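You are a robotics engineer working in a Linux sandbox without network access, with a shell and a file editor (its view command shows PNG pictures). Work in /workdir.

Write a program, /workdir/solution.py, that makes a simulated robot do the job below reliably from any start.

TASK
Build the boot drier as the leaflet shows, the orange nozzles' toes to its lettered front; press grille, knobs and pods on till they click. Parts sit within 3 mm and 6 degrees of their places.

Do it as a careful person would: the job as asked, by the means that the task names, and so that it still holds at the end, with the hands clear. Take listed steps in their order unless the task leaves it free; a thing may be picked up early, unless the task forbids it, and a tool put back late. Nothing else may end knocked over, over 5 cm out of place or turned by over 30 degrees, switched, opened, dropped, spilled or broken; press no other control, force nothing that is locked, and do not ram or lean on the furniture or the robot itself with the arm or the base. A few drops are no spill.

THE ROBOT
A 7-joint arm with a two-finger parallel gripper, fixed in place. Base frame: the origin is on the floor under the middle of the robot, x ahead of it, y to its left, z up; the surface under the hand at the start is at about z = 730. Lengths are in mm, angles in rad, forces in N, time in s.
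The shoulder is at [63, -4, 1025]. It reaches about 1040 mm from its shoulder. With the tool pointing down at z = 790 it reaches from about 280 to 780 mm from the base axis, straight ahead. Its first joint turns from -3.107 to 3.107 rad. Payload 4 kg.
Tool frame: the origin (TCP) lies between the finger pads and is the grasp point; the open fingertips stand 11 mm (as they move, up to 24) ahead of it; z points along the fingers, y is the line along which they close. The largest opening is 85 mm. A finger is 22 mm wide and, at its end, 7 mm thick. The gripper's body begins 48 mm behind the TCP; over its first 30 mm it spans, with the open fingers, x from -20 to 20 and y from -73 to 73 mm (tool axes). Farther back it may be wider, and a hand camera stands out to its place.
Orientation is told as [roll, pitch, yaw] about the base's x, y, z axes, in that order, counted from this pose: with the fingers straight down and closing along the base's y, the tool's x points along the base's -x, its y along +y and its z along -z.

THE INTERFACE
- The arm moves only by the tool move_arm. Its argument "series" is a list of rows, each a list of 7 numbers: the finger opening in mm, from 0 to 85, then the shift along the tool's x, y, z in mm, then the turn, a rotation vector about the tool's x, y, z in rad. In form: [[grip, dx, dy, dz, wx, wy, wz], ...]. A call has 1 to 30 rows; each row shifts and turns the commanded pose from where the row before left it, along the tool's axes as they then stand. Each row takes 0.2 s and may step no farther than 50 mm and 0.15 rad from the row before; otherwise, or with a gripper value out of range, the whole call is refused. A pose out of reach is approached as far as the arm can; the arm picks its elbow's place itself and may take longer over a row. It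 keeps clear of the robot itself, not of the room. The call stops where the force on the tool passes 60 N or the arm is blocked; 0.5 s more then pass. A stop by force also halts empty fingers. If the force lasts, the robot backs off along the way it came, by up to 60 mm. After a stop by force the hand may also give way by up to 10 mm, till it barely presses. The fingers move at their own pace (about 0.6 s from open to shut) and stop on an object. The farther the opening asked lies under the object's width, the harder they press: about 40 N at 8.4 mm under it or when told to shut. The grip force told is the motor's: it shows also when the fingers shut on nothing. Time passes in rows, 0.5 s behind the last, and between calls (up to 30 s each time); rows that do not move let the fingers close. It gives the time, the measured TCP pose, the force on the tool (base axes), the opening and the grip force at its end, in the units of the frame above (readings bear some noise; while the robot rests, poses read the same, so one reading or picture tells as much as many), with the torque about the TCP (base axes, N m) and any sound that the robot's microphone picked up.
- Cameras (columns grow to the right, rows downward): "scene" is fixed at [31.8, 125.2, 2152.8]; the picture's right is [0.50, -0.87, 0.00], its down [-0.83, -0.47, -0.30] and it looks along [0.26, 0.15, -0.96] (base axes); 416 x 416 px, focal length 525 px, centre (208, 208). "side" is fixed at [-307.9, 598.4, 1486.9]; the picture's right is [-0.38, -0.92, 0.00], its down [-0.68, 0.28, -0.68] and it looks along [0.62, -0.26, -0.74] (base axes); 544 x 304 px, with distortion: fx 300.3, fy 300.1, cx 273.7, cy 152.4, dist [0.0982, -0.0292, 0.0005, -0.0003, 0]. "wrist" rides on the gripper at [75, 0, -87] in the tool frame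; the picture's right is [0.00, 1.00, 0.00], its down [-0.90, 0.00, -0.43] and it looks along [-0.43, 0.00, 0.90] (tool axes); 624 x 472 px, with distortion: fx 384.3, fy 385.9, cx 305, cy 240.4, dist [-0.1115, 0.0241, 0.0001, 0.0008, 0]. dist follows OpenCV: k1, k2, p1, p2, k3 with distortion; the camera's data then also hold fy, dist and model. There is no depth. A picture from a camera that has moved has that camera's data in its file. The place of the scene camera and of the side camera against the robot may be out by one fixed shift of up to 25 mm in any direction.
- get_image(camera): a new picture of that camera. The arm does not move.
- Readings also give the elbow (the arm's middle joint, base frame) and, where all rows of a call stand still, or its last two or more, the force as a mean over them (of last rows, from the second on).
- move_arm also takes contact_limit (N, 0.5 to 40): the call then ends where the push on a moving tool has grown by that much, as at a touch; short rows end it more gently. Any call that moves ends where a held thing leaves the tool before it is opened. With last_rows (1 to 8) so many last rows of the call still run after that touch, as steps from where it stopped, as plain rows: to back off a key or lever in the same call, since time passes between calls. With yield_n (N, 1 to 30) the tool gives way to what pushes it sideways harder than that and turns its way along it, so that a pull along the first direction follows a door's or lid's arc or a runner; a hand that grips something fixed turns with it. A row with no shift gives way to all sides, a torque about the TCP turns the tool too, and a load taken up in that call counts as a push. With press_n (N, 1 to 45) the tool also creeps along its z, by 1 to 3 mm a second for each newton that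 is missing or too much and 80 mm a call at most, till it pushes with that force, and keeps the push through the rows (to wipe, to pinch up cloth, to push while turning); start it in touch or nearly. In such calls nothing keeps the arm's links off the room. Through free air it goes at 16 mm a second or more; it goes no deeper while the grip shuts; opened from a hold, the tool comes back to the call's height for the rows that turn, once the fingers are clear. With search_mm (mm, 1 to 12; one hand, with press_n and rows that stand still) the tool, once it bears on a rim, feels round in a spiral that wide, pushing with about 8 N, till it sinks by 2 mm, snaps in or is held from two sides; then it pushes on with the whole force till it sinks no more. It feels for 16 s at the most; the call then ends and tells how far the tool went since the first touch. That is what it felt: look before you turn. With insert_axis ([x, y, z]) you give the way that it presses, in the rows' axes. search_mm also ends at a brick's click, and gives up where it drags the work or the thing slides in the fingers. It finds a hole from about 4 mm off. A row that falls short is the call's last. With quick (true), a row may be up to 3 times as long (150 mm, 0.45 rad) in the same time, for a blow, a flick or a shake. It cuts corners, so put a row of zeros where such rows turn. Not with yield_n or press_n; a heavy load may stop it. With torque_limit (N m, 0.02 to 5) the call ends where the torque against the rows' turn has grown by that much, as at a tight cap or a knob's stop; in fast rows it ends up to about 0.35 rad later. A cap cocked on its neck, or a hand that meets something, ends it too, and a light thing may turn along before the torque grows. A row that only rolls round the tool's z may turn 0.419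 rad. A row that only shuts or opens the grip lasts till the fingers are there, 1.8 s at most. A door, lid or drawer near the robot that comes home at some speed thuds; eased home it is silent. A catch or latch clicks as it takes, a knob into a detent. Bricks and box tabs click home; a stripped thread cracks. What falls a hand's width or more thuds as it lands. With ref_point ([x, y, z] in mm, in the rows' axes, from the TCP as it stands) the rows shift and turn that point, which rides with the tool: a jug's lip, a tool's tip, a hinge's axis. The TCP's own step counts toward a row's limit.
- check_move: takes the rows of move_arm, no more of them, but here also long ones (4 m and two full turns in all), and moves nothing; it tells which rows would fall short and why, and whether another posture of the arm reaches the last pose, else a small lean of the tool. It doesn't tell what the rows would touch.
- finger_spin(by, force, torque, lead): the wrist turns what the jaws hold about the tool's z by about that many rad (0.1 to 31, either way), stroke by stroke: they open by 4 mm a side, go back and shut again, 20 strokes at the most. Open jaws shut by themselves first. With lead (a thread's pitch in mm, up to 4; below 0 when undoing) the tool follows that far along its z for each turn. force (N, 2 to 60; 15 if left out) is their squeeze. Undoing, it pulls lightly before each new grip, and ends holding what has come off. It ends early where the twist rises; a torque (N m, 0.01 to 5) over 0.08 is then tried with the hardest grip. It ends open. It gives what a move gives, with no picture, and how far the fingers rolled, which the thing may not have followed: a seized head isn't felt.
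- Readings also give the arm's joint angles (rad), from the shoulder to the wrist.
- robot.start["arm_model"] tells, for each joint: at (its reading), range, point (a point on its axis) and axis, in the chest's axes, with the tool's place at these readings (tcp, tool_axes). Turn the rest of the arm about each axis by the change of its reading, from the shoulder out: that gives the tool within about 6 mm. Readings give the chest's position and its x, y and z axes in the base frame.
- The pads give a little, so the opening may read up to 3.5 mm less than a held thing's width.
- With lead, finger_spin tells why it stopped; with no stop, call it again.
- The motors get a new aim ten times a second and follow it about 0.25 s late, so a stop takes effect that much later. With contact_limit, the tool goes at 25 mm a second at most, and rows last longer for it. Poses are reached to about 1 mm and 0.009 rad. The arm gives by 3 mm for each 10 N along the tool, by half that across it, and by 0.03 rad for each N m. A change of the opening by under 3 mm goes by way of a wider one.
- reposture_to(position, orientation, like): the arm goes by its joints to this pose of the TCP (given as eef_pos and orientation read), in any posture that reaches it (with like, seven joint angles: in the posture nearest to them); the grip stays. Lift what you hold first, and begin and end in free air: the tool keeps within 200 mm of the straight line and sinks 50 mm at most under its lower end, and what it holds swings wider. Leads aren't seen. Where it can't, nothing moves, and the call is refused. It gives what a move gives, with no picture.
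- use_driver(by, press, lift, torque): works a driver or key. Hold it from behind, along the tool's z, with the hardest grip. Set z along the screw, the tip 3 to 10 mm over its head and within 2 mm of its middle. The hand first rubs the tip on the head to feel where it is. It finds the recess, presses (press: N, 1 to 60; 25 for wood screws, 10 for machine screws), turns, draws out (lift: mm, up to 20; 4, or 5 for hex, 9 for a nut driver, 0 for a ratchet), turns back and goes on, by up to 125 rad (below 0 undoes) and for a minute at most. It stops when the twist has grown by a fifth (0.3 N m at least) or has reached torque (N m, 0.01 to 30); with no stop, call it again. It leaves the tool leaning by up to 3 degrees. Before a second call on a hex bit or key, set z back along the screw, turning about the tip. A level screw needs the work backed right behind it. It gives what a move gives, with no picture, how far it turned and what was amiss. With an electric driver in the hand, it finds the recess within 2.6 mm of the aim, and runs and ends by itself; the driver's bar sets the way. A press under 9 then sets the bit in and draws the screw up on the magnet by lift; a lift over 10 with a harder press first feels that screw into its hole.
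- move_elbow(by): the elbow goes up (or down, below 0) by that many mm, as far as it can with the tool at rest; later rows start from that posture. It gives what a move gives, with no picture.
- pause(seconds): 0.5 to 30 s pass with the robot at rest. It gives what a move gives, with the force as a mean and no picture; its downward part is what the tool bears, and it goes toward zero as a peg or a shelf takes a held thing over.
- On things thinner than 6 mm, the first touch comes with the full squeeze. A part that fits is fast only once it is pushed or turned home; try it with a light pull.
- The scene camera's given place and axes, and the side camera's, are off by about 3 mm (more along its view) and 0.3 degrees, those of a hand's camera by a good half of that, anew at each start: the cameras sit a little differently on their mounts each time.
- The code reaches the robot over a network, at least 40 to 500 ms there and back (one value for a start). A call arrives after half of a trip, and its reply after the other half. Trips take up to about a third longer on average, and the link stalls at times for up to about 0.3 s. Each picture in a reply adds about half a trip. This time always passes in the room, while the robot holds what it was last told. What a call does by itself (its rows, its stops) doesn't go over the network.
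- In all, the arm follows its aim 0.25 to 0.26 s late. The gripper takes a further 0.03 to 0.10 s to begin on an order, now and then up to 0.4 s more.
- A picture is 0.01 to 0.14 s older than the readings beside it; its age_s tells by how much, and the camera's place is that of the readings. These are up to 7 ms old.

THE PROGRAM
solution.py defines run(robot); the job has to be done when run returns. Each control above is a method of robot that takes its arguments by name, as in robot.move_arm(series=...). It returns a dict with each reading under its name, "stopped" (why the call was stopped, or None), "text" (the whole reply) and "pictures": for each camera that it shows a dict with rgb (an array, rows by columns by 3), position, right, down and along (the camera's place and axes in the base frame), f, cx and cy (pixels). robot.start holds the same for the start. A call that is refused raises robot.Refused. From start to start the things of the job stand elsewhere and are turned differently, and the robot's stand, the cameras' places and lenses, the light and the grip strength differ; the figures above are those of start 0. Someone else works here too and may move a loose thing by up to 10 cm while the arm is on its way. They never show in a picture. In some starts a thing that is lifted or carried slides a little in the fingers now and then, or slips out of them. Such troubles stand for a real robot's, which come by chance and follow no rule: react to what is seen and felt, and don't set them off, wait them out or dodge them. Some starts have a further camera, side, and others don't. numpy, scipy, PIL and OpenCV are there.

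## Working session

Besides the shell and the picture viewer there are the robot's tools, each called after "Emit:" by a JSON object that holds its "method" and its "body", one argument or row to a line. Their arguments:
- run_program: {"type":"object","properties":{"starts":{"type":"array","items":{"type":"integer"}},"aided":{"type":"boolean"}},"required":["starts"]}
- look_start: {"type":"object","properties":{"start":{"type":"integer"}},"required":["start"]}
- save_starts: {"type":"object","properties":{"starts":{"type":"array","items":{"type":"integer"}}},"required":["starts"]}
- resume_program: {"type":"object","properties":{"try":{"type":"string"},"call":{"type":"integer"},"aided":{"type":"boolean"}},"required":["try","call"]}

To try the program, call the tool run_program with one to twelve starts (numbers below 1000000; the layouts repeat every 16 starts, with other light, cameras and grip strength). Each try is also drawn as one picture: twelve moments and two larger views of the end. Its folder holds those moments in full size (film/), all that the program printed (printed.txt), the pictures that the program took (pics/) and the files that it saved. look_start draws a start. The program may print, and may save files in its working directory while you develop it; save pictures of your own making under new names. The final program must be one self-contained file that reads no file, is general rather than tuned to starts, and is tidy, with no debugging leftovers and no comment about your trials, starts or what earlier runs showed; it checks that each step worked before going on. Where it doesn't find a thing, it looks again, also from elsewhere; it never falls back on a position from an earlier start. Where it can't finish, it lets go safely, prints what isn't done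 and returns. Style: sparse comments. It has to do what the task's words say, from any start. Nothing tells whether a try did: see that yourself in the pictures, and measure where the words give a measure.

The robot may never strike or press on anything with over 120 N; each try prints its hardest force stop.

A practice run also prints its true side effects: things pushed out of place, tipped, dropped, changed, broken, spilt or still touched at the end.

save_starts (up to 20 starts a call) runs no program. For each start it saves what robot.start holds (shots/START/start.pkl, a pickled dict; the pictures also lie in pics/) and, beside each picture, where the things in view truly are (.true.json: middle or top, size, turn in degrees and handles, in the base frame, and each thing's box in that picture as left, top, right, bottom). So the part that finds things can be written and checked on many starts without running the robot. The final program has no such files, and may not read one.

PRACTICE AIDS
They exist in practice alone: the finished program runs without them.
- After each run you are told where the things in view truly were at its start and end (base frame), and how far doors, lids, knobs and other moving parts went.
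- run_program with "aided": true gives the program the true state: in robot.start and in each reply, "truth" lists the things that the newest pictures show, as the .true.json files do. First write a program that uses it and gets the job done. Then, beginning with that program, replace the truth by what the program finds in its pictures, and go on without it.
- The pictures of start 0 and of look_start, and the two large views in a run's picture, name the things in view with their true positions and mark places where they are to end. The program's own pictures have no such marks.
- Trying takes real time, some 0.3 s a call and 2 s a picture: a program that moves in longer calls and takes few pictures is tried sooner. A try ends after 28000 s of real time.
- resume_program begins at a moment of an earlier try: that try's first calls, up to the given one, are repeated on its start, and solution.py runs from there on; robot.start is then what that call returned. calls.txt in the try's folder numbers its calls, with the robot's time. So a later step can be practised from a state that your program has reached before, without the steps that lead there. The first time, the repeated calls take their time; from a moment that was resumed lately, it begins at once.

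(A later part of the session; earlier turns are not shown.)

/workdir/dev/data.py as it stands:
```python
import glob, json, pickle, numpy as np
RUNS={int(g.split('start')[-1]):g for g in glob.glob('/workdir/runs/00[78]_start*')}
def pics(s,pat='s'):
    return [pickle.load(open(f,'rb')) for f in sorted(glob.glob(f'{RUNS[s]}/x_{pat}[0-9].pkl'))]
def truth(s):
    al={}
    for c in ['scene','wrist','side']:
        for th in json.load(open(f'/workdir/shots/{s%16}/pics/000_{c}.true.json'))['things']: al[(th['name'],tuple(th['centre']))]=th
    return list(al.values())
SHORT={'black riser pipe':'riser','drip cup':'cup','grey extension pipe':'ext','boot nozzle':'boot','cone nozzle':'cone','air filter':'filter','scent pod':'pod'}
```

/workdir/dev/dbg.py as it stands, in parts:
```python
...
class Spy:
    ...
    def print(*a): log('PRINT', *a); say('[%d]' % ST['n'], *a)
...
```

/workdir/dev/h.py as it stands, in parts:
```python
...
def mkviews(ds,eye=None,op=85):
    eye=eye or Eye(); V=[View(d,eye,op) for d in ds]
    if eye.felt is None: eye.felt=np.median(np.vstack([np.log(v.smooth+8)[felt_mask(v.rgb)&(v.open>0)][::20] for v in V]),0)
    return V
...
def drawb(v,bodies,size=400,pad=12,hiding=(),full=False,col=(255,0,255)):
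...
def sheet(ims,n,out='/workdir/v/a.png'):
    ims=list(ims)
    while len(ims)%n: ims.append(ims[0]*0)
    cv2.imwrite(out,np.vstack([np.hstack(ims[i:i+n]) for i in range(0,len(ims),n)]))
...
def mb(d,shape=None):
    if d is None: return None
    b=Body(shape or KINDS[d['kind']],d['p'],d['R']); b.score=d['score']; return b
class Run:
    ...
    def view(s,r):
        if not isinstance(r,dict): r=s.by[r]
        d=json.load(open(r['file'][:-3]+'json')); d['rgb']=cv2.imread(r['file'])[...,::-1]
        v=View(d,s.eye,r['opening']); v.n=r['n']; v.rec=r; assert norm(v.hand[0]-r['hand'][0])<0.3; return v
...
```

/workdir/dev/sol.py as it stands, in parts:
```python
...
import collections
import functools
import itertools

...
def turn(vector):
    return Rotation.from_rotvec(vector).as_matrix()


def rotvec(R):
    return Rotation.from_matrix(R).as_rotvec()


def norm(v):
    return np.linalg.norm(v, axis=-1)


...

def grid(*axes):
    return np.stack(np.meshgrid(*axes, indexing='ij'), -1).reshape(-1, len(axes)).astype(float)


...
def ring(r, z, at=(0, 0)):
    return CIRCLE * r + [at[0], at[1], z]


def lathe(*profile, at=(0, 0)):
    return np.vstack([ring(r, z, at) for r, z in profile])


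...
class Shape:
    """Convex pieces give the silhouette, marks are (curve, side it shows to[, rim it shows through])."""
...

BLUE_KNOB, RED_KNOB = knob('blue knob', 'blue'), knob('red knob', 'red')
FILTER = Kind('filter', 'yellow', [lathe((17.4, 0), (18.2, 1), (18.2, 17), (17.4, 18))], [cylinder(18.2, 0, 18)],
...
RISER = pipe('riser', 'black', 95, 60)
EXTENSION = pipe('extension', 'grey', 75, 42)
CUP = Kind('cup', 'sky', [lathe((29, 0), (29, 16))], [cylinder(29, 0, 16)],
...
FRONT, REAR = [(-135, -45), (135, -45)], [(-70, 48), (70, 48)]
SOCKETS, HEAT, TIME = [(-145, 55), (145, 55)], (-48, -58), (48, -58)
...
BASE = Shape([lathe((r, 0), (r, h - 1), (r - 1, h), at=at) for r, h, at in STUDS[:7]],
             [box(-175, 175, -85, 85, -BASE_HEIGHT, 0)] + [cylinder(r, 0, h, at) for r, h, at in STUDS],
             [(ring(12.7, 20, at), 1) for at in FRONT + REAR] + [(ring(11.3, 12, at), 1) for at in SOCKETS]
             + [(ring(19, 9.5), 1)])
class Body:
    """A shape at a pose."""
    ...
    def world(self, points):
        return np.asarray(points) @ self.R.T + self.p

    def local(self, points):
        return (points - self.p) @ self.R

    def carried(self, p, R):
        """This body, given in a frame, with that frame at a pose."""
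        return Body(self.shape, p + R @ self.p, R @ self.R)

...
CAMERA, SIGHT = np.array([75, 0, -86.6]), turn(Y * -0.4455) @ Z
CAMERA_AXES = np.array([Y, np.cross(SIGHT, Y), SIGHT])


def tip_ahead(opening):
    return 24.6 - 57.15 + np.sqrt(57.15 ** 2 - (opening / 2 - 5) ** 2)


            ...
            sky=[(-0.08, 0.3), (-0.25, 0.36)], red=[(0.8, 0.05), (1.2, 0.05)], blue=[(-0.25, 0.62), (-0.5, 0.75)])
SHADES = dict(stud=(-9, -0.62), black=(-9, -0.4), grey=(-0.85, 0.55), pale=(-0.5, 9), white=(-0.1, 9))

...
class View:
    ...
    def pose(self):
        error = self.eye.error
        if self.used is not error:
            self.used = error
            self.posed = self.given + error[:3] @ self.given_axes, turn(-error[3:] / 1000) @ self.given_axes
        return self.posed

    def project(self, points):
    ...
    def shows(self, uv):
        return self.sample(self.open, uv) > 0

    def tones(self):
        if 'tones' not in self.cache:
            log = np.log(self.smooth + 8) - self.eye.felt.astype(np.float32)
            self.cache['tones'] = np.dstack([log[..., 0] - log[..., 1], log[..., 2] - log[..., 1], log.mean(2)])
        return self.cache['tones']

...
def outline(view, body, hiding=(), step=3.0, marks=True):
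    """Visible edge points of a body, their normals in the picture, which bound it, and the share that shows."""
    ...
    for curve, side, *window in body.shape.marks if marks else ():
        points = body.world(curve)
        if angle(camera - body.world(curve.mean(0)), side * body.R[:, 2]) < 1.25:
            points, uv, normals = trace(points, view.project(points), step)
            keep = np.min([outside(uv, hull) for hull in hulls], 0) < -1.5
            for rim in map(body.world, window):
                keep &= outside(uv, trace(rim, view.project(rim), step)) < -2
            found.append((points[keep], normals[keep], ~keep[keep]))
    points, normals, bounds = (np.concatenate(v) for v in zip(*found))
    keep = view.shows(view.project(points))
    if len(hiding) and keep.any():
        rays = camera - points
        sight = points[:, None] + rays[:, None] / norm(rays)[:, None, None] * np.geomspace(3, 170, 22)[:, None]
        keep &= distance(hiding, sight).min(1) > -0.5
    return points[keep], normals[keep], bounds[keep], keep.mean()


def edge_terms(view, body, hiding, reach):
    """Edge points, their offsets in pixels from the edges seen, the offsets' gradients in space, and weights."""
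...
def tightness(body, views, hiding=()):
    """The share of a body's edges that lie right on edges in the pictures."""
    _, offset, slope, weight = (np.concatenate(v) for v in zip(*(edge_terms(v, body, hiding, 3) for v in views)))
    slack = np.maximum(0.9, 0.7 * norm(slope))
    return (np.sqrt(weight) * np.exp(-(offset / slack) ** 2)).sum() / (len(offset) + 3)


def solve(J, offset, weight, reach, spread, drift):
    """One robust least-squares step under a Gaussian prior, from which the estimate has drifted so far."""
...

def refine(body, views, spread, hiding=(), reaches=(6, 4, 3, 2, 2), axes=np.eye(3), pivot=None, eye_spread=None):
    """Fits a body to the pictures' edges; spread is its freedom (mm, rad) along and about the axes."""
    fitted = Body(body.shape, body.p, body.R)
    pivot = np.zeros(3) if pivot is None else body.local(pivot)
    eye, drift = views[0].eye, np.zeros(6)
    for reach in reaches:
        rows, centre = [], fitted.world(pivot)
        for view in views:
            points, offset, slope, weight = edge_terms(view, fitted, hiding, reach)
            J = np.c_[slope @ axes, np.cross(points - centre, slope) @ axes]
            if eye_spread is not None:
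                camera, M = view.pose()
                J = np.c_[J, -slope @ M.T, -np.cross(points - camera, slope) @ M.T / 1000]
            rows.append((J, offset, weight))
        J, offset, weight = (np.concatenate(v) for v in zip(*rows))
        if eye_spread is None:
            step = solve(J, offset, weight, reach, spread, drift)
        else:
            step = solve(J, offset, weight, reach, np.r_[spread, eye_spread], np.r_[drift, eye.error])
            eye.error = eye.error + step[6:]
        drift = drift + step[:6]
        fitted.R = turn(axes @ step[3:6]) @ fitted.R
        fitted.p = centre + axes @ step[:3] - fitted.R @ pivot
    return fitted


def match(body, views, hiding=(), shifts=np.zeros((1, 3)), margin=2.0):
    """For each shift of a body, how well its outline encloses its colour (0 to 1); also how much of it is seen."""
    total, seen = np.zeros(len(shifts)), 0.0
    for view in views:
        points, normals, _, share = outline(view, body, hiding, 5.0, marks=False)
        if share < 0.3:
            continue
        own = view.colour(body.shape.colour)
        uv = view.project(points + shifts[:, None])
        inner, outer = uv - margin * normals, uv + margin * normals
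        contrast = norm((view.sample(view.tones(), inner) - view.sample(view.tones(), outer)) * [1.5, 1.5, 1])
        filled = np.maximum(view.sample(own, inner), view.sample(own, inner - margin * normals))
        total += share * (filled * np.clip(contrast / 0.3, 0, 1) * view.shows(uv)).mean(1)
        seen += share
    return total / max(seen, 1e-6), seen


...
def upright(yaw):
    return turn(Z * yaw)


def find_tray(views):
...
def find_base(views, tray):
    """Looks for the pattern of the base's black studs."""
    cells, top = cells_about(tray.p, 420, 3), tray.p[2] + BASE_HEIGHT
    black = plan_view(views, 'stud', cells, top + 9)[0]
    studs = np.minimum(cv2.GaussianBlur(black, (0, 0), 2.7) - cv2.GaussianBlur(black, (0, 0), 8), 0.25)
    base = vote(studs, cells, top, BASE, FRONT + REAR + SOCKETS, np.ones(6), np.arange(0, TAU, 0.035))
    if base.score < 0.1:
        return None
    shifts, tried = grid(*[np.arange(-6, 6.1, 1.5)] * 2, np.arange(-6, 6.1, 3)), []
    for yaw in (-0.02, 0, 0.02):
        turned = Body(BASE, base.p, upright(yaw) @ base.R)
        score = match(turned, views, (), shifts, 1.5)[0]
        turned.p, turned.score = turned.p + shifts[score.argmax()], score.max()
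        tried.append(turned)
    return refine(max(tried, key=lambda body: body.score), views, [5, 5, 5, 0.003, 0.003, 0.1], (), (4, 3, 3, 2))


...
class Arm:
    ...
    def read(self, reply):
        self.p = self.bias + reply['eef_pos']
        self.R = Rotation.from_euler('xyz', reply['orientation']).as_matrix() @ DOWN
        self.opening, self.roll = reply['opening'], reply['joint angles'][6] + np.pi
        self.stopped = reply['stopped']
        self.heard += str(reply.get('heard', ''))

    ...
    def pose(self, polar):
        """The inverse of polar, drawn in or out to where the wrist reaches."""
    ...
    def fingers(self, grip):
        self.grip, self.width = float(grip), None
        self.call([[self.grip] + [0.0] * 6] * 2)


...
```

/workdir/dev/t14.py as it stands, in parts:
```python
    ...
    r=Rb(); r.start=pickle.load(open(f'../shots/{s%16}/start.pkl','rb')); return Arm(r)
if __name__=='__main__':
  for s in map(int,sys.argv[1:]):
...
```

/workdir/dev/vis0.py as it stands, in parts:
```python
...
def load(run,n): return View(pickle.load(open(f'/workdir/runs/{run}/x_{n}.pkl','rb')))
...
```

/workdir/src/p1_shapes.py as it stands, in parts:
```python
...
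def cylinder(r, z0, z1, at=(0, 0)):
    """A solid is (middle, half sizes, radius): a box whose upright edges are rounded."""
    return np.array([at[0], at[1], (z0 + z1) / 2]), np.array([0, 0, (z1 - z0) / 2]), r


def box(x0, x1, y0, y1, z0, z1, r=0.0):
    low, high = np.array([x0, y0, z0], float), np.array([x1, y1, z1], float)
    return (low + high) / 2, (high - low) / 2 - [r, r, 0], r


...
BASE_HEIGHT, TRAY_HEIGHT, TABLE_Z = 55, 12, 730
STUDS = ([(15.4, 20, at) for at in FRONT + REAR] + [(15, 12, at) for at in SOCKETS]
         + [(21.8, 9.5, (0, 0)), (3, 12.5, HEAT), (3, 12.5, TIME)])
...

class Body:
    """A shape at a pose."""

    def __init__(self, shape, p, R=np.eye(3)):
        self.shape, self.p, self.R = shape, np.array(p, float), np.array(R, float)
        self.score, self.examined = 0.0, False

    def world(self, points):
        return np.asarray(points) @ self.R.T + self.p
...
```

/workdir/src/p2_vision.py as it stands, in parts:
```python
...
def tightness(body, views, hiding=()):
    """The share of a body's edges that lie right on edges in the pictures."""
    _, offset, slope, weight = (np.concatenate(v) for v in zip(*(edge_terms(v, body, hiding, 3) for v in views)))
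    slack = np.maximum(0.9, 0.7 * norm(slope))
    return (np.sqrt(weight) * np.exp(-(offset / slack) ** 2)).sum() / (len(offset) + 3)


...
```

View /workdir/v/a.png

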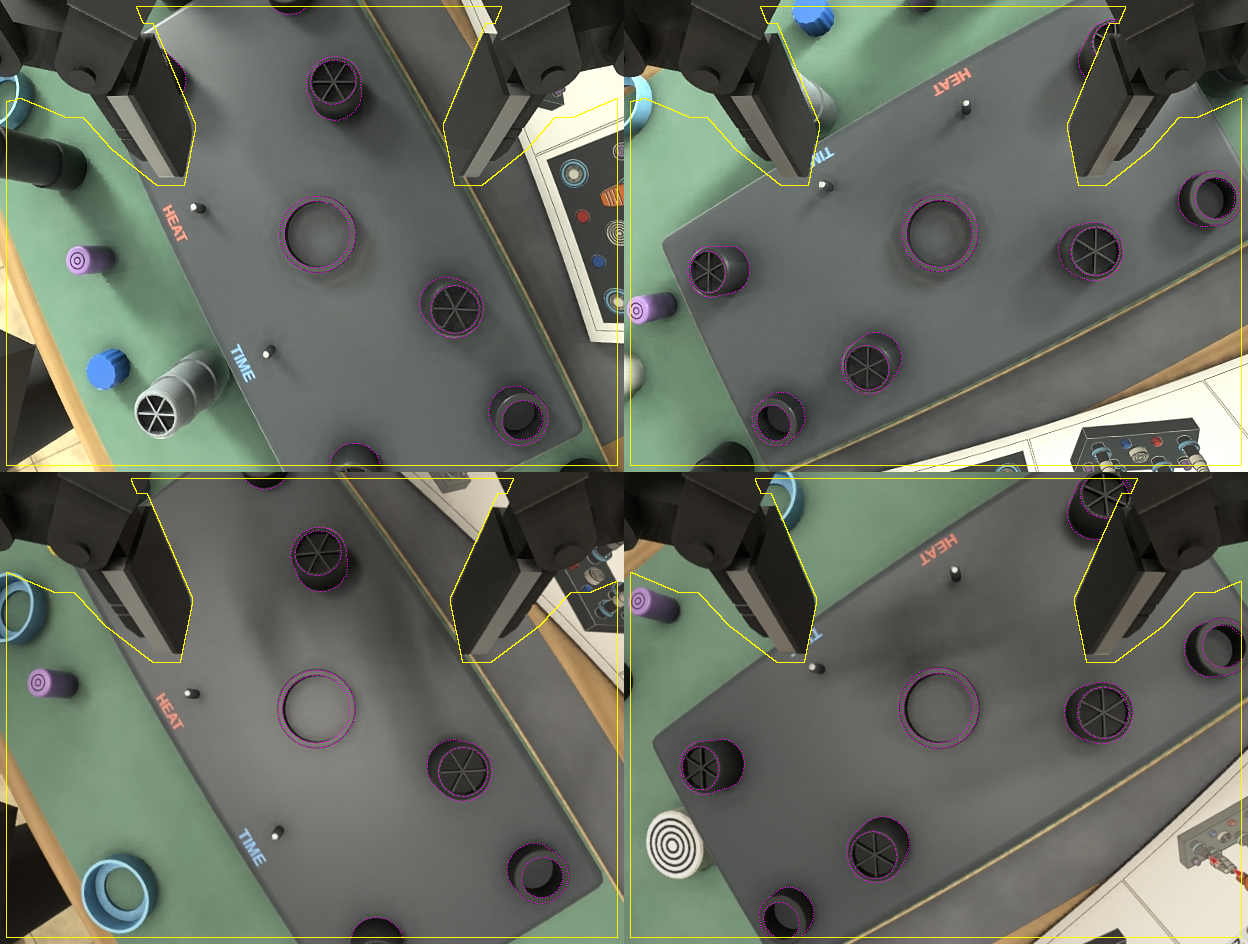

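```bash
cd /workdir/dev; cat > gold.py <<'E'
from h import *
def tracks(r,maxn=10**9):
    """standing loose parts with the views in which they stood"""
    T=[]
    for x in r.rec:
        if x['n']>maxn: break
        for d in (x['loose'] or r.first):
            if d['R'][2,2]<0.9999 or d['score']<0.6 or d['kind'] in ('boot',): continue
            if 'pick' in x['tag'] and x['opening']<75 and norm(d['p'][:2]-x['hand'][0][:2])<25 and x['hand'][0][2]-d['p'][2]<76: continue
            for t in T:
                if t[0].shape.name==d['kind'] and norm(t[0].p[:2]-d['p'][:2])<2.5: t[1].append(x['n']); break
            else:
                b=mb(d); b.p[2]=742 if b.p[2]>x0(r)-6 else 730; T.append((b,[x['n']]))
    return T
def x0(r): return r.rec[20]['tray']['p'][2]
def gold(r,maxn=10**9,kinds=None):
    r.first=next(x['loose'] for x in r.rec if x['loose'])
    T=[t for t in tracks(r,maxn) if kinds is None or t[0].shape.name in kinds]; base=mb(r.rec[20]['base'],BASE); base.p[2]=797
    r.eye.error=np.zeros(6); use=[x for x in r.rec if x['n']<=maxn and not x['hold']][:70]; V={x['n']:r.view(x) for x in use}
    for reach in (6,4,3,2,2):
        rows=[]
        for i,(b,ns) in enumerate(T):
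            hid=[o[0] for o in T if o[0] is not b and norm(o[0].p-b.p)<150]+[base]
            for n in ns:
                if n not in V: continue
                v=V[n]
                if not v.shows(v.project(b.middle)): continue
                pts,off,sl,w=edge_terms(v,b,[h for h in hid if h is base or n in next(o[1] for o in T if o[0] is h)],reach)
                if len(pts)<10: continue
                cam,M=v.pose(); J=np.zeros((len(pts),6+2*len(T))); J[:,:3]=-sl@M.T; J[:,3:6]=-np.cross(pts-cam,sl)@M.T/1000; J[:,6+2*i:8+2*i]=sl[:,:2]
                rows.append((J,off,w))
        J,off,w=(np.concatenate(a) for a in zip(*rows))
        st=solve(J,off,w,reach,[2,2,4,3,3,3]+[5]*2*len(T),np.r_[r.eye.error,np.zeros(2*len(T))])
        r.eye.error=r.eye.error+st[:6]
        for i,(b,_) in enumerate(T): b.p[:2]+=st[6+2*i:8+2*i]
    return r.eye.error,T,V
def axis_err(e):
    """where a point on the tool axis is seen (x,y at its known z) with eye error e relative to zero"""
    out=[]
    for z in (25,70):
        cam=CAMERA+e[:3]@CAMERA_AXES; M=turn(-e[3:]/1000)@CAMERA_AXES
        ray=((Z*z-CAMERA)@CAMERA_AXES.T)@M; q=cam+ray*(z-cam[2])/ray[2]; out+=list(q[:2])
    return np.array(out)
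if __name__=='__main__':
  G={}
  for n in sys.argv[1:]:
    r=Run(n); e,T,V=gold(r); G[n]=e.copy(); print(n,'gold',e,axis_err(e),len(T),len(V))
    b=mb(r.rec[20]['base'],BASE); vs=list(V.values())[:14]
    r.eye.error=np.zeros(6); c=Body(BASE,[*b.p[:2],797],b.R)
    for reaches in ((6,4,3),(3,2,2,1.5)): c=refine(c,vs,[9,9,.01,.003,.003,.1],(),reaches,eye_spread=[2,2,4,3,3,3])
    print('      base',r.eye.error,axis_err(r.eye.error))
    del V,vs
    for k in (['cup'],['extension','cone','riser'],['pod','filter','blue knob','red knob','grille']):
        e=gold(r,kinds=k)[0]; print('      ',k[0],e,axis_err(e))
  pickle.dump(G,open('gold.pkl','wb'))
E
time python gold.py 009_start0 009_start2 009_start4 009_start6
```

```text
009_start0 gold [ 0.22  0.81 -2.8  -0.67 -1.08  1.73] [-1.57  0.04 -1.04  0.03] 20 70
      base [ 0.45  0.35 -3.83 -2.17 -1.72  1.73] [-1.45  0.17 -0.82  0.14]
       cup [ 0.22  0.92 -2.44 -0.4  -1.09  1.63] [-1.6   0.03 -1.11  0.02]
       extension [ 0.13  0.82 -3.07 -0.65 -0.74  1.68] [-1.62 -0.   -1.04 -0.  ]
       pod [ 0.84  0.69 -3.12 -1.11 -2.5   1.67] [-1.56  0.46 -0.99  0.4 ]
009_start2 gold [ 0.62  2.6  -0.77 -2.94 -0.27  2.11] [-3.73  0.54 -3.46  0.58] 22 70
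      base [ 0.13  1.89 -1.99 -5.05  0.98  2.55] [-3.44  0.21 -3.08  0.3 ]
       cup [ 0.6   2.71 -0.68 -2.76 -0.18  2.04] [-3.81  0.54 -3.55  0.57]
       extension [ 0.64  2.52 -0.74 -2.99 -0.27  2.25] [-3.62  0.56 -3.37  0.59]
       pod [ 0.52  2.71 -0.95 -2.71 -0.39  2.66] [-3.84  0.41 -3.53  0.45]
009_start4 gold [-1.27  0.44  0.7  -0.17  0.35  0.18] [-0.42 -1.22 -0.51 -1.21] 18 70
      base [-0.92 -0.21 -0.02 -1.77 -0.47  0.07] [-0.04 -0.98 -0.1  -1.  ]
       cup [-1.23  0.45  0.7  -0.17  0.26  0.22] [-0.44 -1.2  -0.53 -1.19]
       extension [-1.42  0.43  0.77 -0.11  0.72 -0.06] [-0.4  -1.32 -0.5  -1.29]
       pod [-1.11  0.44  0.51 -0.09 -0.13  0.27] [-0.45 -1.13 -0.5  -1.13]
009_start6 gold [ 0.49  2.86  0.27 -2.52  2.03 -0.04] [-3.77  0.77 -3.66  0.85] 20 70
      base [ 1.08  2.13 -1.17 -4.76  0.73 -0.13] [-3.53  1.18 -3.29  1.21]
       cup [ 0.53  2.77  0.55 -2.57  1.92 -0.16] [-3.63  0.79 -3.57  0.87]
       extension [ 0.78  3.09  0.12 -2.03  1.56 -0.15] [-3.99  0.99 -3.82  1.05]
       pod [ 0.45  3.16 -0.18 -2.06  2.01  0.3 ] [-4.14  0.72 -3.91  0.8 ]
real	1m39.261s
user	1m35.711s
sys	0m3.623s
```

```bash
cd /workdir/dev; cat > t17.py <<'E'
from h import *
G=pickle.load(open('gold.pkl','rb'))
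def mk(q,ats,inner=True):
    r,h,ri,c=q[:4]
    return Shape([lathe((r,0),(r,h-c),(r-c,h),at=a) for a in ats],BASE.solids,[(ring(ri,h,a),1) for a in ats] if inner else [])
D=[]
for n in G:
    r=Run(n); r.eye.error=G[n]; V=[r.view(x) for x in r.rec[:14]]; b=mb(r.rec[20]['base'],BASE); b.p[2]=797
    b=refine(b,V,[9,9,.01,1e-5,1e-5,.1],(),(4,3,2,1.5)); print(n,b.p,np.degrees(rotvec(b.R)[2])); D.append((b,V[10:]+[r.view(x) for x in r.rec if x['hold'] and 'insert' in x['tag'] and x['slot'] in('blue knob','red knob','filter')][:4]))
def resid(q,ats,inner,sh=np.zeros(2)):
    out=[]
    for b,V in D:
        for v in V:
            for a in ats:
                body=Body(mk(q,[np.array(a)+sh*[np.sign(a[0]) or 1,1]],inner),b.p,b.R)
                hid=[mb(v.rec['hold']).carried(*v.hand)] if v.rec['hold'] else []
                pts,off,sl,w=edge_terms(v,body,hid,2)
                if len(pts)<8: continue
                l=body.local(pts); d=l[:,:2]-a; rad=norm(d); u=np.c_[d/rad[:,None],0*rad]@b.R.T
                inn=(np.abs(rad-q[2])<0.35)&inner; top=l[:,2]>q[1]-q[3]-0.01; rs=(sl*u).sum(1)
                J=np.c_[rs*~inn*~top,sl[:,2]*top,rs*inn,rs*~inn*top,sl@b.R[:,0]*(np.sign(a[0]) or 1),sl@b.R[:,1]]
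                out.append((J,off,w))
    return (np.concatenate(a) for a in zip(*out))
for name,q,ats,inner in (('front',[15.4,20,12.7,1],FRONT,1),('rear',[15.4,20,12.7,1],REAR,1),('sock',[15,12,11.3,1],SOCKETS,1),('ring',[21.8,9.5,19,1],[(0,0)],1),('shaft',[3,12.5,1,0.3],[HEAT,TIME],0)):
    J,off,w=resid(q,ats,bool(inner)); st=solve(J,off,w,2,[2]*6,np.zeros(6)); print(name,q,'d[r_side,h,r_in,r_top,x,y]',st,len(off),'rms %.2f'%np.sqrt((w*off**2).sum()/w.sum()))
E
python t17.py
```

```text
009_start0 [427.11 421.27 797.  ] -44.98082850601641
009_start2 [462.69 384.02 797.  ] -44.99414426063824
009_start4 [463.52 454.92 797.  ] -45.00904802172564
009_start6 [463.03 384.   797.  ] -44.99058920950373
front [15.4, 20, 12.7, 1] d[r_side,h,r_in,r_top,x,y] [ 0.02 -0.19 -0.55 -0.89 -0.18  0.06] 1793 rms 1.06
rear [15.4, 20, 12.7, 1] d[r_side,h,r_in,r_top,x,y] [-0.1  -0.19 -0.29 -0.46 -0.15 -0.02] 5857 rms 1.13
sock [15, 12, 11.3, 1] d[r_side,h,r_in,r_top,x,y] [ 0.48 -0.87  0.    0.64  0.34  0.16] 2343 rms 0.89
ring [21.8, 9.5, 19, 1] d[r_side,h,r_in,r_top,x,y] [-0.04 -0.45 -0.07  0.17 -0.08  0.05] 5099 rms 0.83
shaft [3, 12.5, 1, 0.3] d[r_side,h,r_in,r_top,x,y] [-0.08 -0.39  0.   -0.9  -0.08  0.04] 1003 rms 1.21
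```

```bash
cd /workdir/dev; cat > t18.py <<'E'
exec(open('t17.py').read().split('def resid')[0].replace("print(n,b.p,np.degrees(rotvec(b.R)[2]));",""))
def mk2(q,a):
    r,h,ri,rt,c=q
    return Shape([lathe((r,0),(r,h-c),(rt,h),at=a)],BASE.solids,[(ring(ri,h,a),1)] if ri>0 else [])
def resid(q,ats,ims=None):
    out=[]
    for b,V in D:
        for v in V:
            for a in ats:
                body=Body(mk2(q,a),b.p,b.R)
                hid=[mb(v.rec['hold']).carried(*v.hand)] if v.rec['hold'] else []
                pts,off,sl,w=edge_terms(v,body,hid,2)
                if len(pts)<8: continue
                if ims is not None and outline(v,body,hid)[3]>0.95: ims.append((norm(v.given-body.world([*a,0])),drawb(v,[body],260,8,hid)))
                l=body.local(pts); d=l[:,:2]-a; rad=norm(d); u=np.c_[d/rad[:,None],0*rad]@b.R.T
                inn=(np.abs(rad-q[2])<0.2); top=l[:,2]>q[1]-0.01; up=l[:,2]>q[1]-q[4]-0.01; rs=(sl*u).sum(1)
                J=np.c_[rs*~inn*~top,sl[:,2]*up,rs*inn,rs*~inn*top,sl@b.R[:,0]*(np.sign(a[0]) or 1),sl@b.R[:,1]]
                out.append((J,off,w))
    return (np.concatenate(a) for a in zip(*out))
IM=[]
for name,q,ats in (('spigot',[15.4,20,12.3,13.9,1.5],FRONT+REAR),('sock',[15.5,11.5,11.3,15,1],SOCKETS),('ring',[21.8,9,19,21,1],[(0,0)]),('shaft',[3,12,0,2.2,1],[HEAT,TIME])):
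    q=np.array(q,float)
    for it in range(4):
        J,off,w=resid(q,ats); st=solve(J,off,w,2,[2]*6,np.zeros(6)); q[:4]+=st[:4]; q[3]=min(q[3],q[0])
    print(name,q,st,'rms %.2f'%np.sqrt((w*off**2).sum()/w.sum()))
    ims=[]; list(resid(q,ats,ims)); ims.sort(key=lambda x:x[0]); IM+=[i[1] for i in ims[:12:2]]
sheet(IM,6)
E
python t18.py
```

```text
spigot [15.16 19.94 12.05 13.26  1.5 ] [-0.01  0.02 -0.01  0.   -0.18 -0.09] rms 0.93
sock [15.77 10.64 11.32 14.77  1.  ] [-0.    0.   -0.    0.    0.55  0.26] rms 0.99
ring [22.01  9.1  18.91 21.    1.  ] [ 0.02 -0.01  0.    0.   -0.08  0.03] rms 0.76
shaft [2.9  9.68 0.   2.22 1.  ] [ 0.   -0.09  0.    0.01 -0.11  0.07] rms 0.90
```

View /workdir/v/a.png

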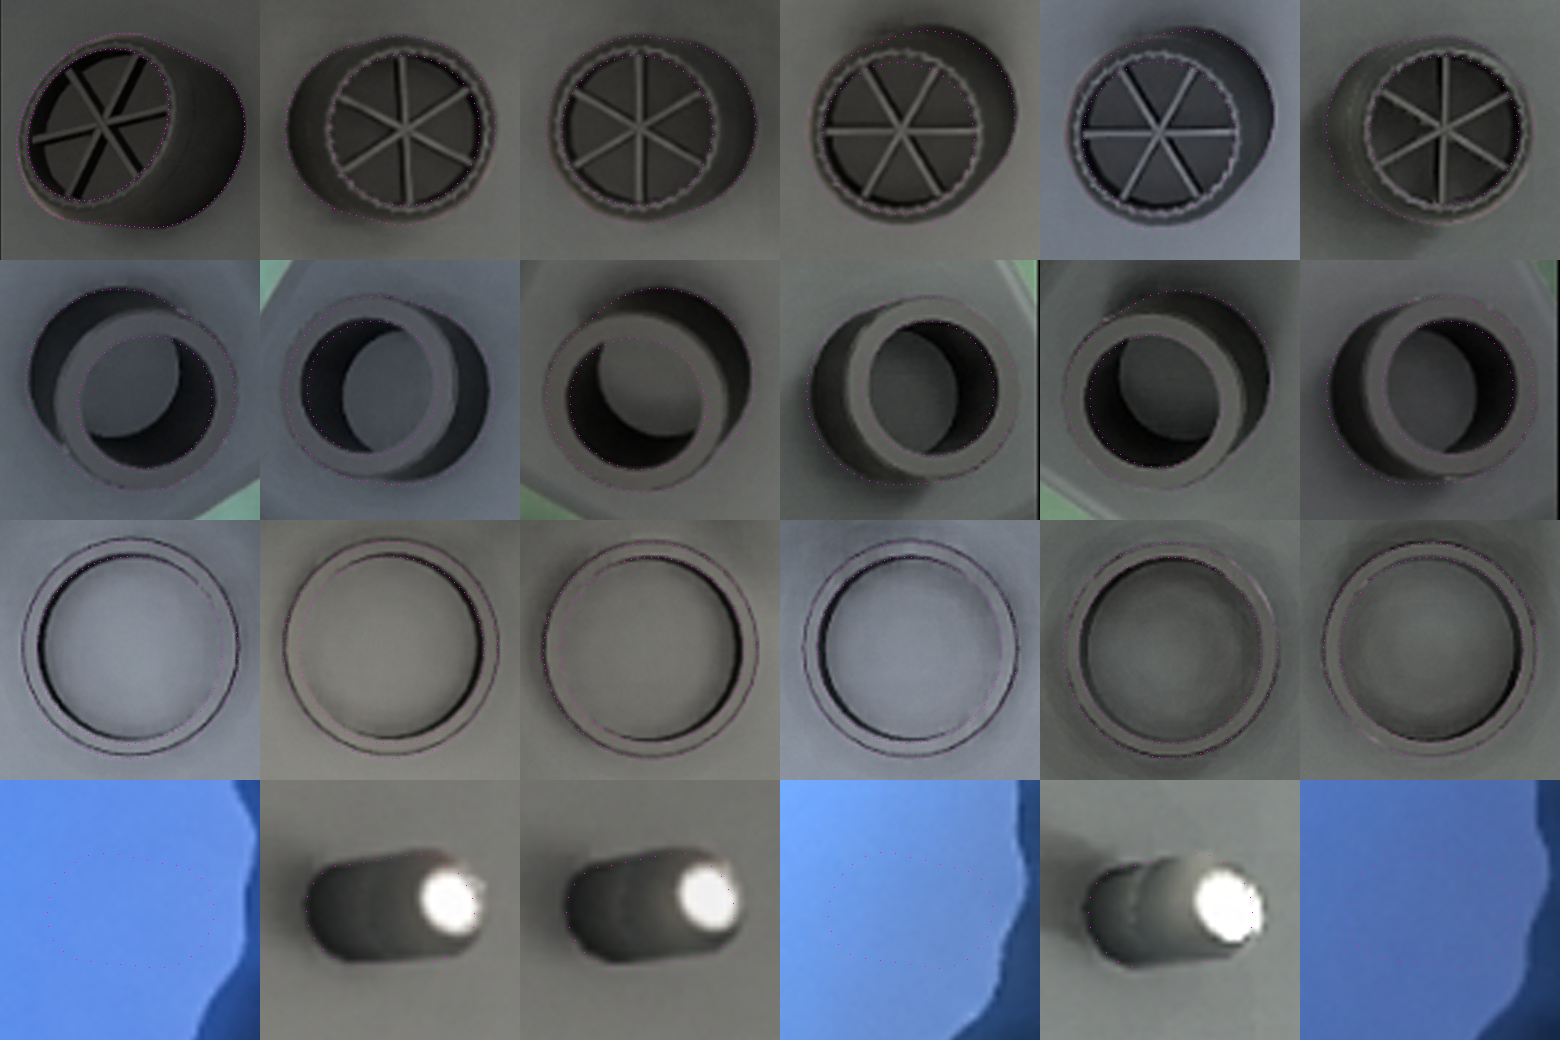

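```bash
cd /workdir; python - <<'E'
s=open('src/p1_shapes.py').read()
a=s.index('STUDS = ('); b=s.index('class Body')
s=s[:a]+'''STUDS = ([(15.2, 20, 13.3, 12, at) for at in FRONT + REAR] + [(15.6, 12, 14.4, 11.3, at) for at in SOCKETS]
         + [(22, 9, 21, 19, (0, 0))])
BASE = Shape([lathe((r, 0), (r, h + 1.5 * (top - r)), (top, h), at=at) for r, h, top, _, at in STUDS],
             [box(-175, 175, -85, 85, -BASE_HEIGHT, 0), cylinder(3, 0, 12, HEAT), cylinder(3, 0, 12, TIME)]
             + [cylinder(r, 0, h, at) for r, h, _, _, at in STUDS],
             [(ring(bore, h, at), 1) for _, h, _, bore, at in STUDS])


'''+s[b:]
open('src/p1_shapes.py','w').write(s)
E
cd dev; cat > t19.py <<'E'
from gold import *
G=pickle.load(open('gold.pkl','rb'))
for n in G:
    r=Run(n); g=axis_err(G[n]); e,T,V=gold(r,41); print(n,'parts14',e-G[n],axis_err(e)-g)
    b=mb(r.rec[20]['base'],BASE); vs=list(V.values())[:14]
    e=gold(r,31)[0]; print('      parts10',e-G[n],axis_err(e)-g)
    r.eye.error=np.zeros(6); c=Body(BASE,[*b.p[:2],797],b.R)
    for reaches in ((6,4,3),(3,2,2,1.5)): c=refine(c,vs,[9,9,.01,.003,.003,.1],(),reaches,eye_spread=[2,2,4,3,3,3])
    print('      base',r.eye.error-G[n],axis_err(r.eye.error)-g,c.p,rotvec(c.R)*1000)
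E
python t19.py
```

```text
009_start0 parts14 [ 0.41 -0.11 -0.1  -0.26 -0.96  0.26] [0.07 0.27 0.07 0.24]
      parts10 [ 0.56  0.18 -0.08  0.32 -1.29  0.26] [-0.18  0.38 -0.14  0.33]
      base [ 0.45 -0.71 -0.38 -1.91 -1.07  0.24] [0.47 0.3  0.42 0.26] [427.12 421.56 797.  ] [   0.41   -1.58 -785.39]
009_start2 parts14 [ 0.14 -0.35 -0.08 -0.82 -0.28 -0.16] [0.27 0.11 0.23 0.09]
      parts10 [ 0.31  0.64 -0.32  1.06 -0.56 -0.16] [-0.64  0.24 -0.5   0.22]
      base [-0.37 -0.98 -0.28 -2.34  0.82  0.17] [ 0.73 -0.26  0.63 -0.22] [462.74 384.21 797.  ] [   1.19   -2.14 -785.34]
009_start4 parts14 [ 0.25 -0.29 -0.16 -0.71 -0.59  0.06] [0.2  0.17 0.19 0.15]
      parts10 [ 0.43  0.3  -0.13  0.48 -0.95 -0.07] [-0.31  0.31 -0.25  0.27]
      base [-0.1  -0.9  -0.34 -2.13  0.26  0.14] [ 0.66 -0.07  0.58 -0.05] [463.46 455.22 797.  ] [  -0.27   -0.76 -785.57]
009_start6 parts14 [ 0.84 -0.42 -0.19 -0.95 -1.81 -0.2 ] [0.31 0.6  0.28 0.53]
      parts10 [ 0.64  0.04 -0.02  0.02 -1.4  -0.21] [-0.05  0.45 -0.04  0.39]
      base [ 0.5  -0.74 -0.44 -1.81 -1.2  -0.33] [0.51 0.35 0.47 0.29] [463.19 384.15 797.  ] [   3.33   -0.31 -785.18]
```

```bash
cd /workdir/dev; cat > t20.py <<'E'
from h import *
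G=pickle.load(open('gold.pkl','rb')); ims=[]
for n in G:
    r=Run(n); r.eye.error=G[n]
    for k in (2,11):
        v=r.view(r.rec[k]); v.open[:]=1; p,R=v.hand; y=r.rec[k]['opening']/2; z=tip_ahead(2*y)
        for s in (-1,1):
            b=Body(Shape([grid([11],[s*y,s*(y+7.5)],[z-37.5,z])],[],colour='grey'),p,R)
            if (k==2)==(s==1) or n[-1] in '06': ims.append(drawb(v,[b],390,20))
    print([x['opening'] for x in r.rec[:14]])
sheet(ims,4)
E
python t20.py
```

```text
[85.0, 85.0, 85.0, 85.0, 85.0, 85.0, 85.0, 85.0, 85.0, 85.0, 85.0, 85.0, 85.0, 85.0]
[85.1, 85.1, 85.1, 85.1, 85.1, 85.1, 85.1, 85.1, 85.1, 85.1, 85.1, 85.1, 85.1, 85.1]
[85.0, 85.0, 85.0, 85.0, 85.0, 85.0, 85.0, 85.0, 85.0, 85.0, 85.0, 85.0, 85.0, 85.0]
[85.2, 85.2, 85.2, 85.2, 85.2, 85.2, 85.2, 85.2, 85.2, 85.2, 85.2, 85.2, 85.2, 85.2]
```

View /workdir/v/a.png

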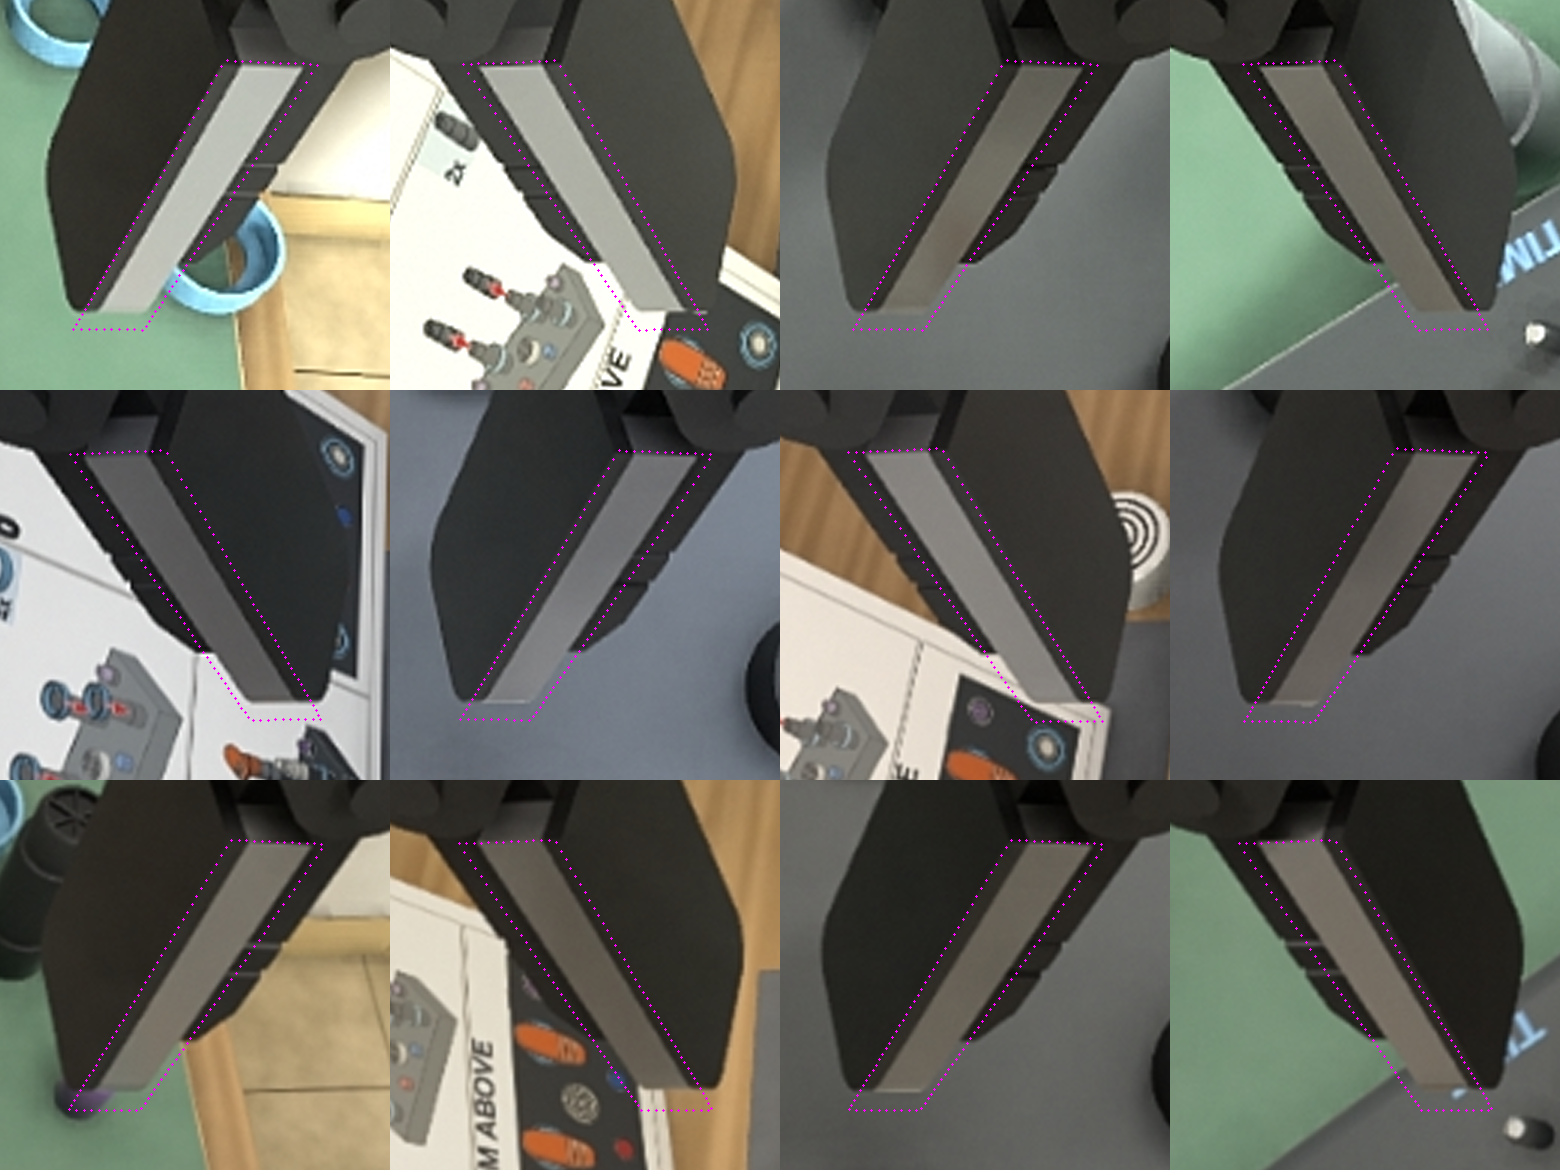

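```bash
cd /workdir; python - <<'E'
def sub(f,a,b,n=1):
    s=open(f).read(); assert s.count(a)>=1,(f,a); open(f,'w').write(s.replace(a,b) if n==0 else s.replace(a,b,n))
s=open('src/p2_vision.py').read()
a=s.index('def refine('); b=s.index('def match(')
s=s[:a]+'''def refine(body, views, spread, hiding=(), reaches=(6, 4, 3, 2, 2), axes=np.eye(3), pivot=None):
    """Fits a body to the pictures' edges; spread is its freedom (mm, rad) along and about the axes."""
    fitted, drift = Body(body.shape, body.p, body.R), np.zeros(6)
    pivot = np.zeros(3) if pivot is None else body.local(pivot)
    for reach in reaches:
        centre = fitted.world(pivot)
        points, offset, slope, weight = joined(edge_terms(view, fitted, hiding, reach) for view in views)
        step = solve(np.c_[slope @ axes, np.cross(points - centre, slope) @ axes], offset, weight, reach, spread, drift)
        drift = drift + step
        fitted.R = turn(axes @ step[3:]) @ fitted.R
        fitted.p = centre + axes @ step[:3] - fitted.R @ pivot
    return fitted


def calibrate(base, views):
    """Fits the camera's mounting error, and with it the base, to the base's studs and the open fingers."""
    eye, near = views[0].eye, copy.copy(views[0])
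    near.smooth, near.cache = np.mean([view.smooth for view in views], 0), {}
    near.open = np.ones_like(near.open)
    for reach in (14, 9, 6, 4, 3, 2, 2, 1.5):
        sightings, rows = [(near, Body(STRIPS, *near.hand))] + [(view, base) for view in views if reach < 9], []
        for view, body in sightings:
            (points, offset, slope, weight), (camera, M) = edge_terms(view, body, (), reach), view.pose()
            J = np.c_[-slope @ M.T, -np.cross(points - camera, slope) @ M.T / 1000,
                      slope * (body is base), np.cross(points - base.p, slope)[:, 2] * (body is base)]
            rows.append((J, offset, weight * (1 if body is base else 8)))
        step = solve(*joined(rows), reach, [2, 2, 4, 3, 3, 3, 9, 9, 9, 0.1], np.r_[eye.error, 0, 0, 0, 0])
        eye.error, base = eye.error + step[:6], Body(BASE, base.p + step[6:9], turn(Z * step[9]) @ base.R)
    return base


'''+s[b:]
s=s.replace('''    _, offset, slope, weight = (np.concatenate(v) for v in zip(*(edge_terms(v, body, hiding, 3) for v in views)))''','''    _, offset, slope, weight = joined(edge_terms(view, body, hiding, 3) for view in views)''')
s=s.replace("points, normals, bounds = (np.concatenate(v) for v in zip(*found))","points, normals, bounds = joined(found)")
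open('src/p2_vision.py','w').write(s)
sub('src/p1_shapes.py','''def grid(*axes):''','''def joined(records):
    return [np.concatenate(column) for column in zip(*records)]


def grid(*axes):''')
sub('src/p1_shapes.py','import functools\n','import copy\nimport functools\n')
sub('src/p1_shapes.py','''CAMERA_AXES = np.array([Y, np.cross(SIGHT, Y), SIGHT])
''','''CAMERA_AXES = np.array([Y, np.cross(SIGHT, Y), SIGHT])
# The light strips on the sides of the fully open fingers.
STRIPS = Shape([grid([11], [side * 43.8, side * 49.1], [-26, 7.2]) for side in (-1, 1)], [], colour='steel')
''')
sub('src/p2_vision.py',"white=(-0.1, 9))","white=(-0.1, 9),\n              steel=(-1.0, 9))")
sub('src/p3_find.py',"[5, 5, 5, 0.003, 0.003, 0.1]","[5, 5, 5, 1e-5, 1e-5, 0.1]")
E
cd dev; cat > t21.py <<'E'
from gold import *
import sol
G=pickle.load(open('gold.pkl','rb')); Q=[]
for n in G:
    r=Run(n); r.eye.error=G[n]; V=[r.view(x) for x in r.rec[:14]]; near=copy.copy(V[0]); near.smooth=np.mean([v.smooth for v in V],0); near.cache={}; near.open=np.ones_like(near.open)
    q=np.array([43.8,49.1,-26,7.2,0]); p,R=near.hand
    for it in range(4):
        b=Body(Shape([grid([11],[s*q[0]+q[4],s*q[1]+q[4]],q[2:4]) for s in (-1,1)],[],colour='steel'),p,R)
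        pts,off,sl,w=edge_terms(near,b,(),3); l=b.local(pts); sl=sl@R; y=np.abs(l[:,1]-q[4]); sy=np.sign(l[:,1])*sl[:,1]
        e=lambda a,b:np.abs(a-b)<0.01
        J=np.c_[sy*e(y,q[0]),sy*e(y,q[1]),sl[:,2]*e(l[:,2],q[2]),sl[:,2]*e(l[:,2],q[3]),sl[:,1]]
        q+=solve(J,off,w,2,[3]*5,np.zeros(5))
    print(n,q,len(off),'w %.2f'%w.mean(),'rms %.2f'%np.sqrt((w*off**2).sum()/w.sum()),near.tones()[tuple(np.round(near.project(b.world([11,46,-10]))).astype(int)[::-1])],near.tones()[tuple(np.round(near.project(b.world([0,42.5,-10]))).astype(int)[::-1])]); Q.append(q)
q=np.mean(Q,0); print(q)
sol.STRIPS.pieces=[grid([11],[s*q[0],s*q[1]],q[2:4]) for s in (-1,1)]
for n in G:
    r=Run(n); V=[r.view(x) for x in r.rec[:14]]; b=mb(r.rec[20]['base'],BASE); b.R=upright(rotvec(b.R)[2])
    for vs in (V,V[:10]):
        r.eye.error=np.zeros(6); c=calibrate(b,vs); print(n,r.eye.error-G[n],axis_err(r.eye.error)-axis_err(G[n]),c.p,np.degrees(rotvec(c.R)[2]).round(2))
E
python t21.py
```

```text
009_start0 [ 43.95  48.97 -26.57   6.87  -0.07] 150 w 0.88 rms 0.27 [0.23 0.12 0.12] [ 0.24  0.1  -0.74]
009_start2 [ 44.01  49.03 -26.7    7.1    0.11] 152 w 1.00 rms 0.30 [ 0.24  0.11 -0.13] [ 0.24  0.07 -0.99]
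009_start4 [ 43.98  49.02 -26.67   6.88  -0.21] 158 w 0.95 rms 0.34 [0.24 0.11 0.04] [ 0.25  0.08 -0.81]
009_start6 [ 43.88  48.91 -26.98   6.61  -0.25] 155 w 1.00 rms 0.21 [ 0.24  0.1  -0.14] [ 0.25  0.06 -1.  ]
[ 43.95  48.98 -26.73   6.86  -0.11]
009_start0 [ 0.12  0.07 -0.1   0.39 -0.37  0.08] [-0.04  0.06 -0.01  0.05] [426.99 421.5  796.53] -44.99
009_start0 [ 0.11  0.09 -0.16  0.29 -0.41 -0.11] [-0.09  0.05 -0.05  0.04] [426.84 421.39 796.21] -45.0
009_start2 [-0.13  0.09  0.07  0.65  0.16 -0.03] [ 0.01 -0.11  0.03 -0.1 ] [462.63 384.08 796.59] -44.98
009_start2 [-0.15  0.05  0.05 -0.05  0.41  0.14] [-0.06 -0.1  -0.07 -0.08] [462.63 384.12 796.72] -45.0
009_start4 [ 0.27  0.08  0.05  0.67 -0.67 -0.28] [0.02 0.18 0.04 0.15] [463.42 454.99 796.55] -44.98
009_start4 [ 0.25  0.06 -0.    0.09 -0.59 -0.4 ] [-0.05  0.18 -0.05  0.15] [463.48 455.17 796.41] -45.01
009_start6 [ 0.29 -0.17  0.18  0.27 -0.63 -0.59] [0.28 0.22 0.24 0.18] [463.14 384.15 796.19] -44.98
009_start6 [ 0.29 -0.18  0.12 -0.27 -0.75 -0.83] [0.2  0.21 0.15 0.16] [463.06 384.01 796.2 ] -44.99
```

```bash
cd /workdir; sed -i 's/\[side \* 43.8, side \* 49.1\], \[-26, 7.2\]/[side * 44, side * 49], [-26.7, 6.9]/; s/\[(15.2, 20, 13.3, 12, at)/[(15.2, 19.6, 13.3, 12, at)/; s/\[(15.6, 12, 14.4, 11.3, at)/[(15.6, 11.4, 14.4, 11.3, at)/' src/p1_shapes.py; sed -i 's/steel=(-1.0, 9)/steel=(-0.5, 9)/' src/p2_vision.py; cd dev; cat > t22.py <<'E'
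from gold import *
for s in range(16,32):
    V=mkviews(pics(s)); tr=find_tray(V); b=find_base(V,tr); c=calibrate(b,V); e=V[0].eye.error
    near=copy.copy(V[0]); near.smooth=np.mean([v.smooth for v in V],0); near.cache={}; near.open=np.ones_like(near.open)
    print(s,e,c.p,np.degrees(rotvec(c.R)[2]).round(2),'%.2f %.2f'%(tightness(c,V),tightness(Body(STRIPS,*near.hand),[near])),near.tones()[tuple(np.round(near.project(Body(STRIPS,*near.hand).world([11,46,-10]))).astype(int)[::-1])])
E
python t22.py
```

```text
16 [ 0.79  0.06 -3.46 -0.21  2.55  0.13] [428.41 420.99 796.11] -44.97 0.59 0.97 [0.24 0.12 0.02]
17 [ 0.57 -1.39 -4.76 -1.17 -0.81  1.4 ] [357.59 490.71 796.8 ] -44.99 0.59 0.95 [ 0.24  0.11 -0.06]
18 [-1.56  1.03  0.81 -1.05 -2.09  1.69] [464.6  385.19 796.35] -44.99 0.52 0.97 [ 0.24  0.11 -0.07]
19 [-0.43  0.76 -1.56 -3.33  1.8  -1.17] [551.22  -5.69 796.49] -89.99 0.57 0.97 [ 0.24  0.11 -0.12]
20 [ 1.09  1.16  2.1   0.44 -0.29 -0.59] [464.37 455.6  796.22] -45.05 0.58 0.94 [0.24 0.12 0.15]
21 [-0.44  0.29  2.36  0.77 -0.87 -1.86] [500.06 -53.86 796.6 ] -89.98 0.56 0.94 [ 0.22  0.11 -0.04]
22 [-0.24  0.64 -0.35 -0.73  0.04 -2.15] [463.13 384.16 796.48] -45.04 0.54 0.97 [ 0.25  0.1  -0.16]
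23 [ 0.43  1.09 -3.5  -3.01  1.17 -1.03] [462.55 457.1  796.38] -45.01 0.60 0.96 [ 0.24  0.11 -0.1 ]
24 [ 0.2  -0.57  2.29 -0.63  1.76 -0.16] [426.83 420.08 796.31] -44.98 0.59 0.96 [0.23 0.12 0.07]
25 [-0.75  2.27 -3.28  2.35  4.58 -1.52] [393.94 455.29 796.48] -45.02 0.57 0.97 [ 0.25  0.11 -0.1 ]
26 [-0.6   0.73  0.75  0.58  1.74 -3.45] [551.46  94.46 796.43] -90.04 0.56 0.96 [0.24 0.12 0.11]
27 [ 1.45  0.36 -0.4   3.39  1.27 -1.12] [549.94 114.21 795.1 ] -89.98 0.48 0.96 [0.24 0.12 0.02]
28 [ 0.87  1.87  0.97  4.31  1.17 -2.36] [548.62  94.38 796.33] -89.96 0.54 0.97 [0.24 0.12 0.03]
29 [-0.87  1.24 -2.54  3.7   3.54 -0.8 ] [427.91 421.73 796.28] -45.0 0.56 0.95 [0.23 0.12 0.08]
30 [ 0.3  -0.15  0.66 -1.5   1.39 -1.96] [549.18  -5.61 796.64] -89.96 0.58 0.96 [0.24 0.13 0.06]
31 [-0.6   1.76  1.67 -0.07 -0.77 -3.05] [498.86  95.25 796.03] -89.98 0.52 0.93 [0.24 0.12 0.09]
```

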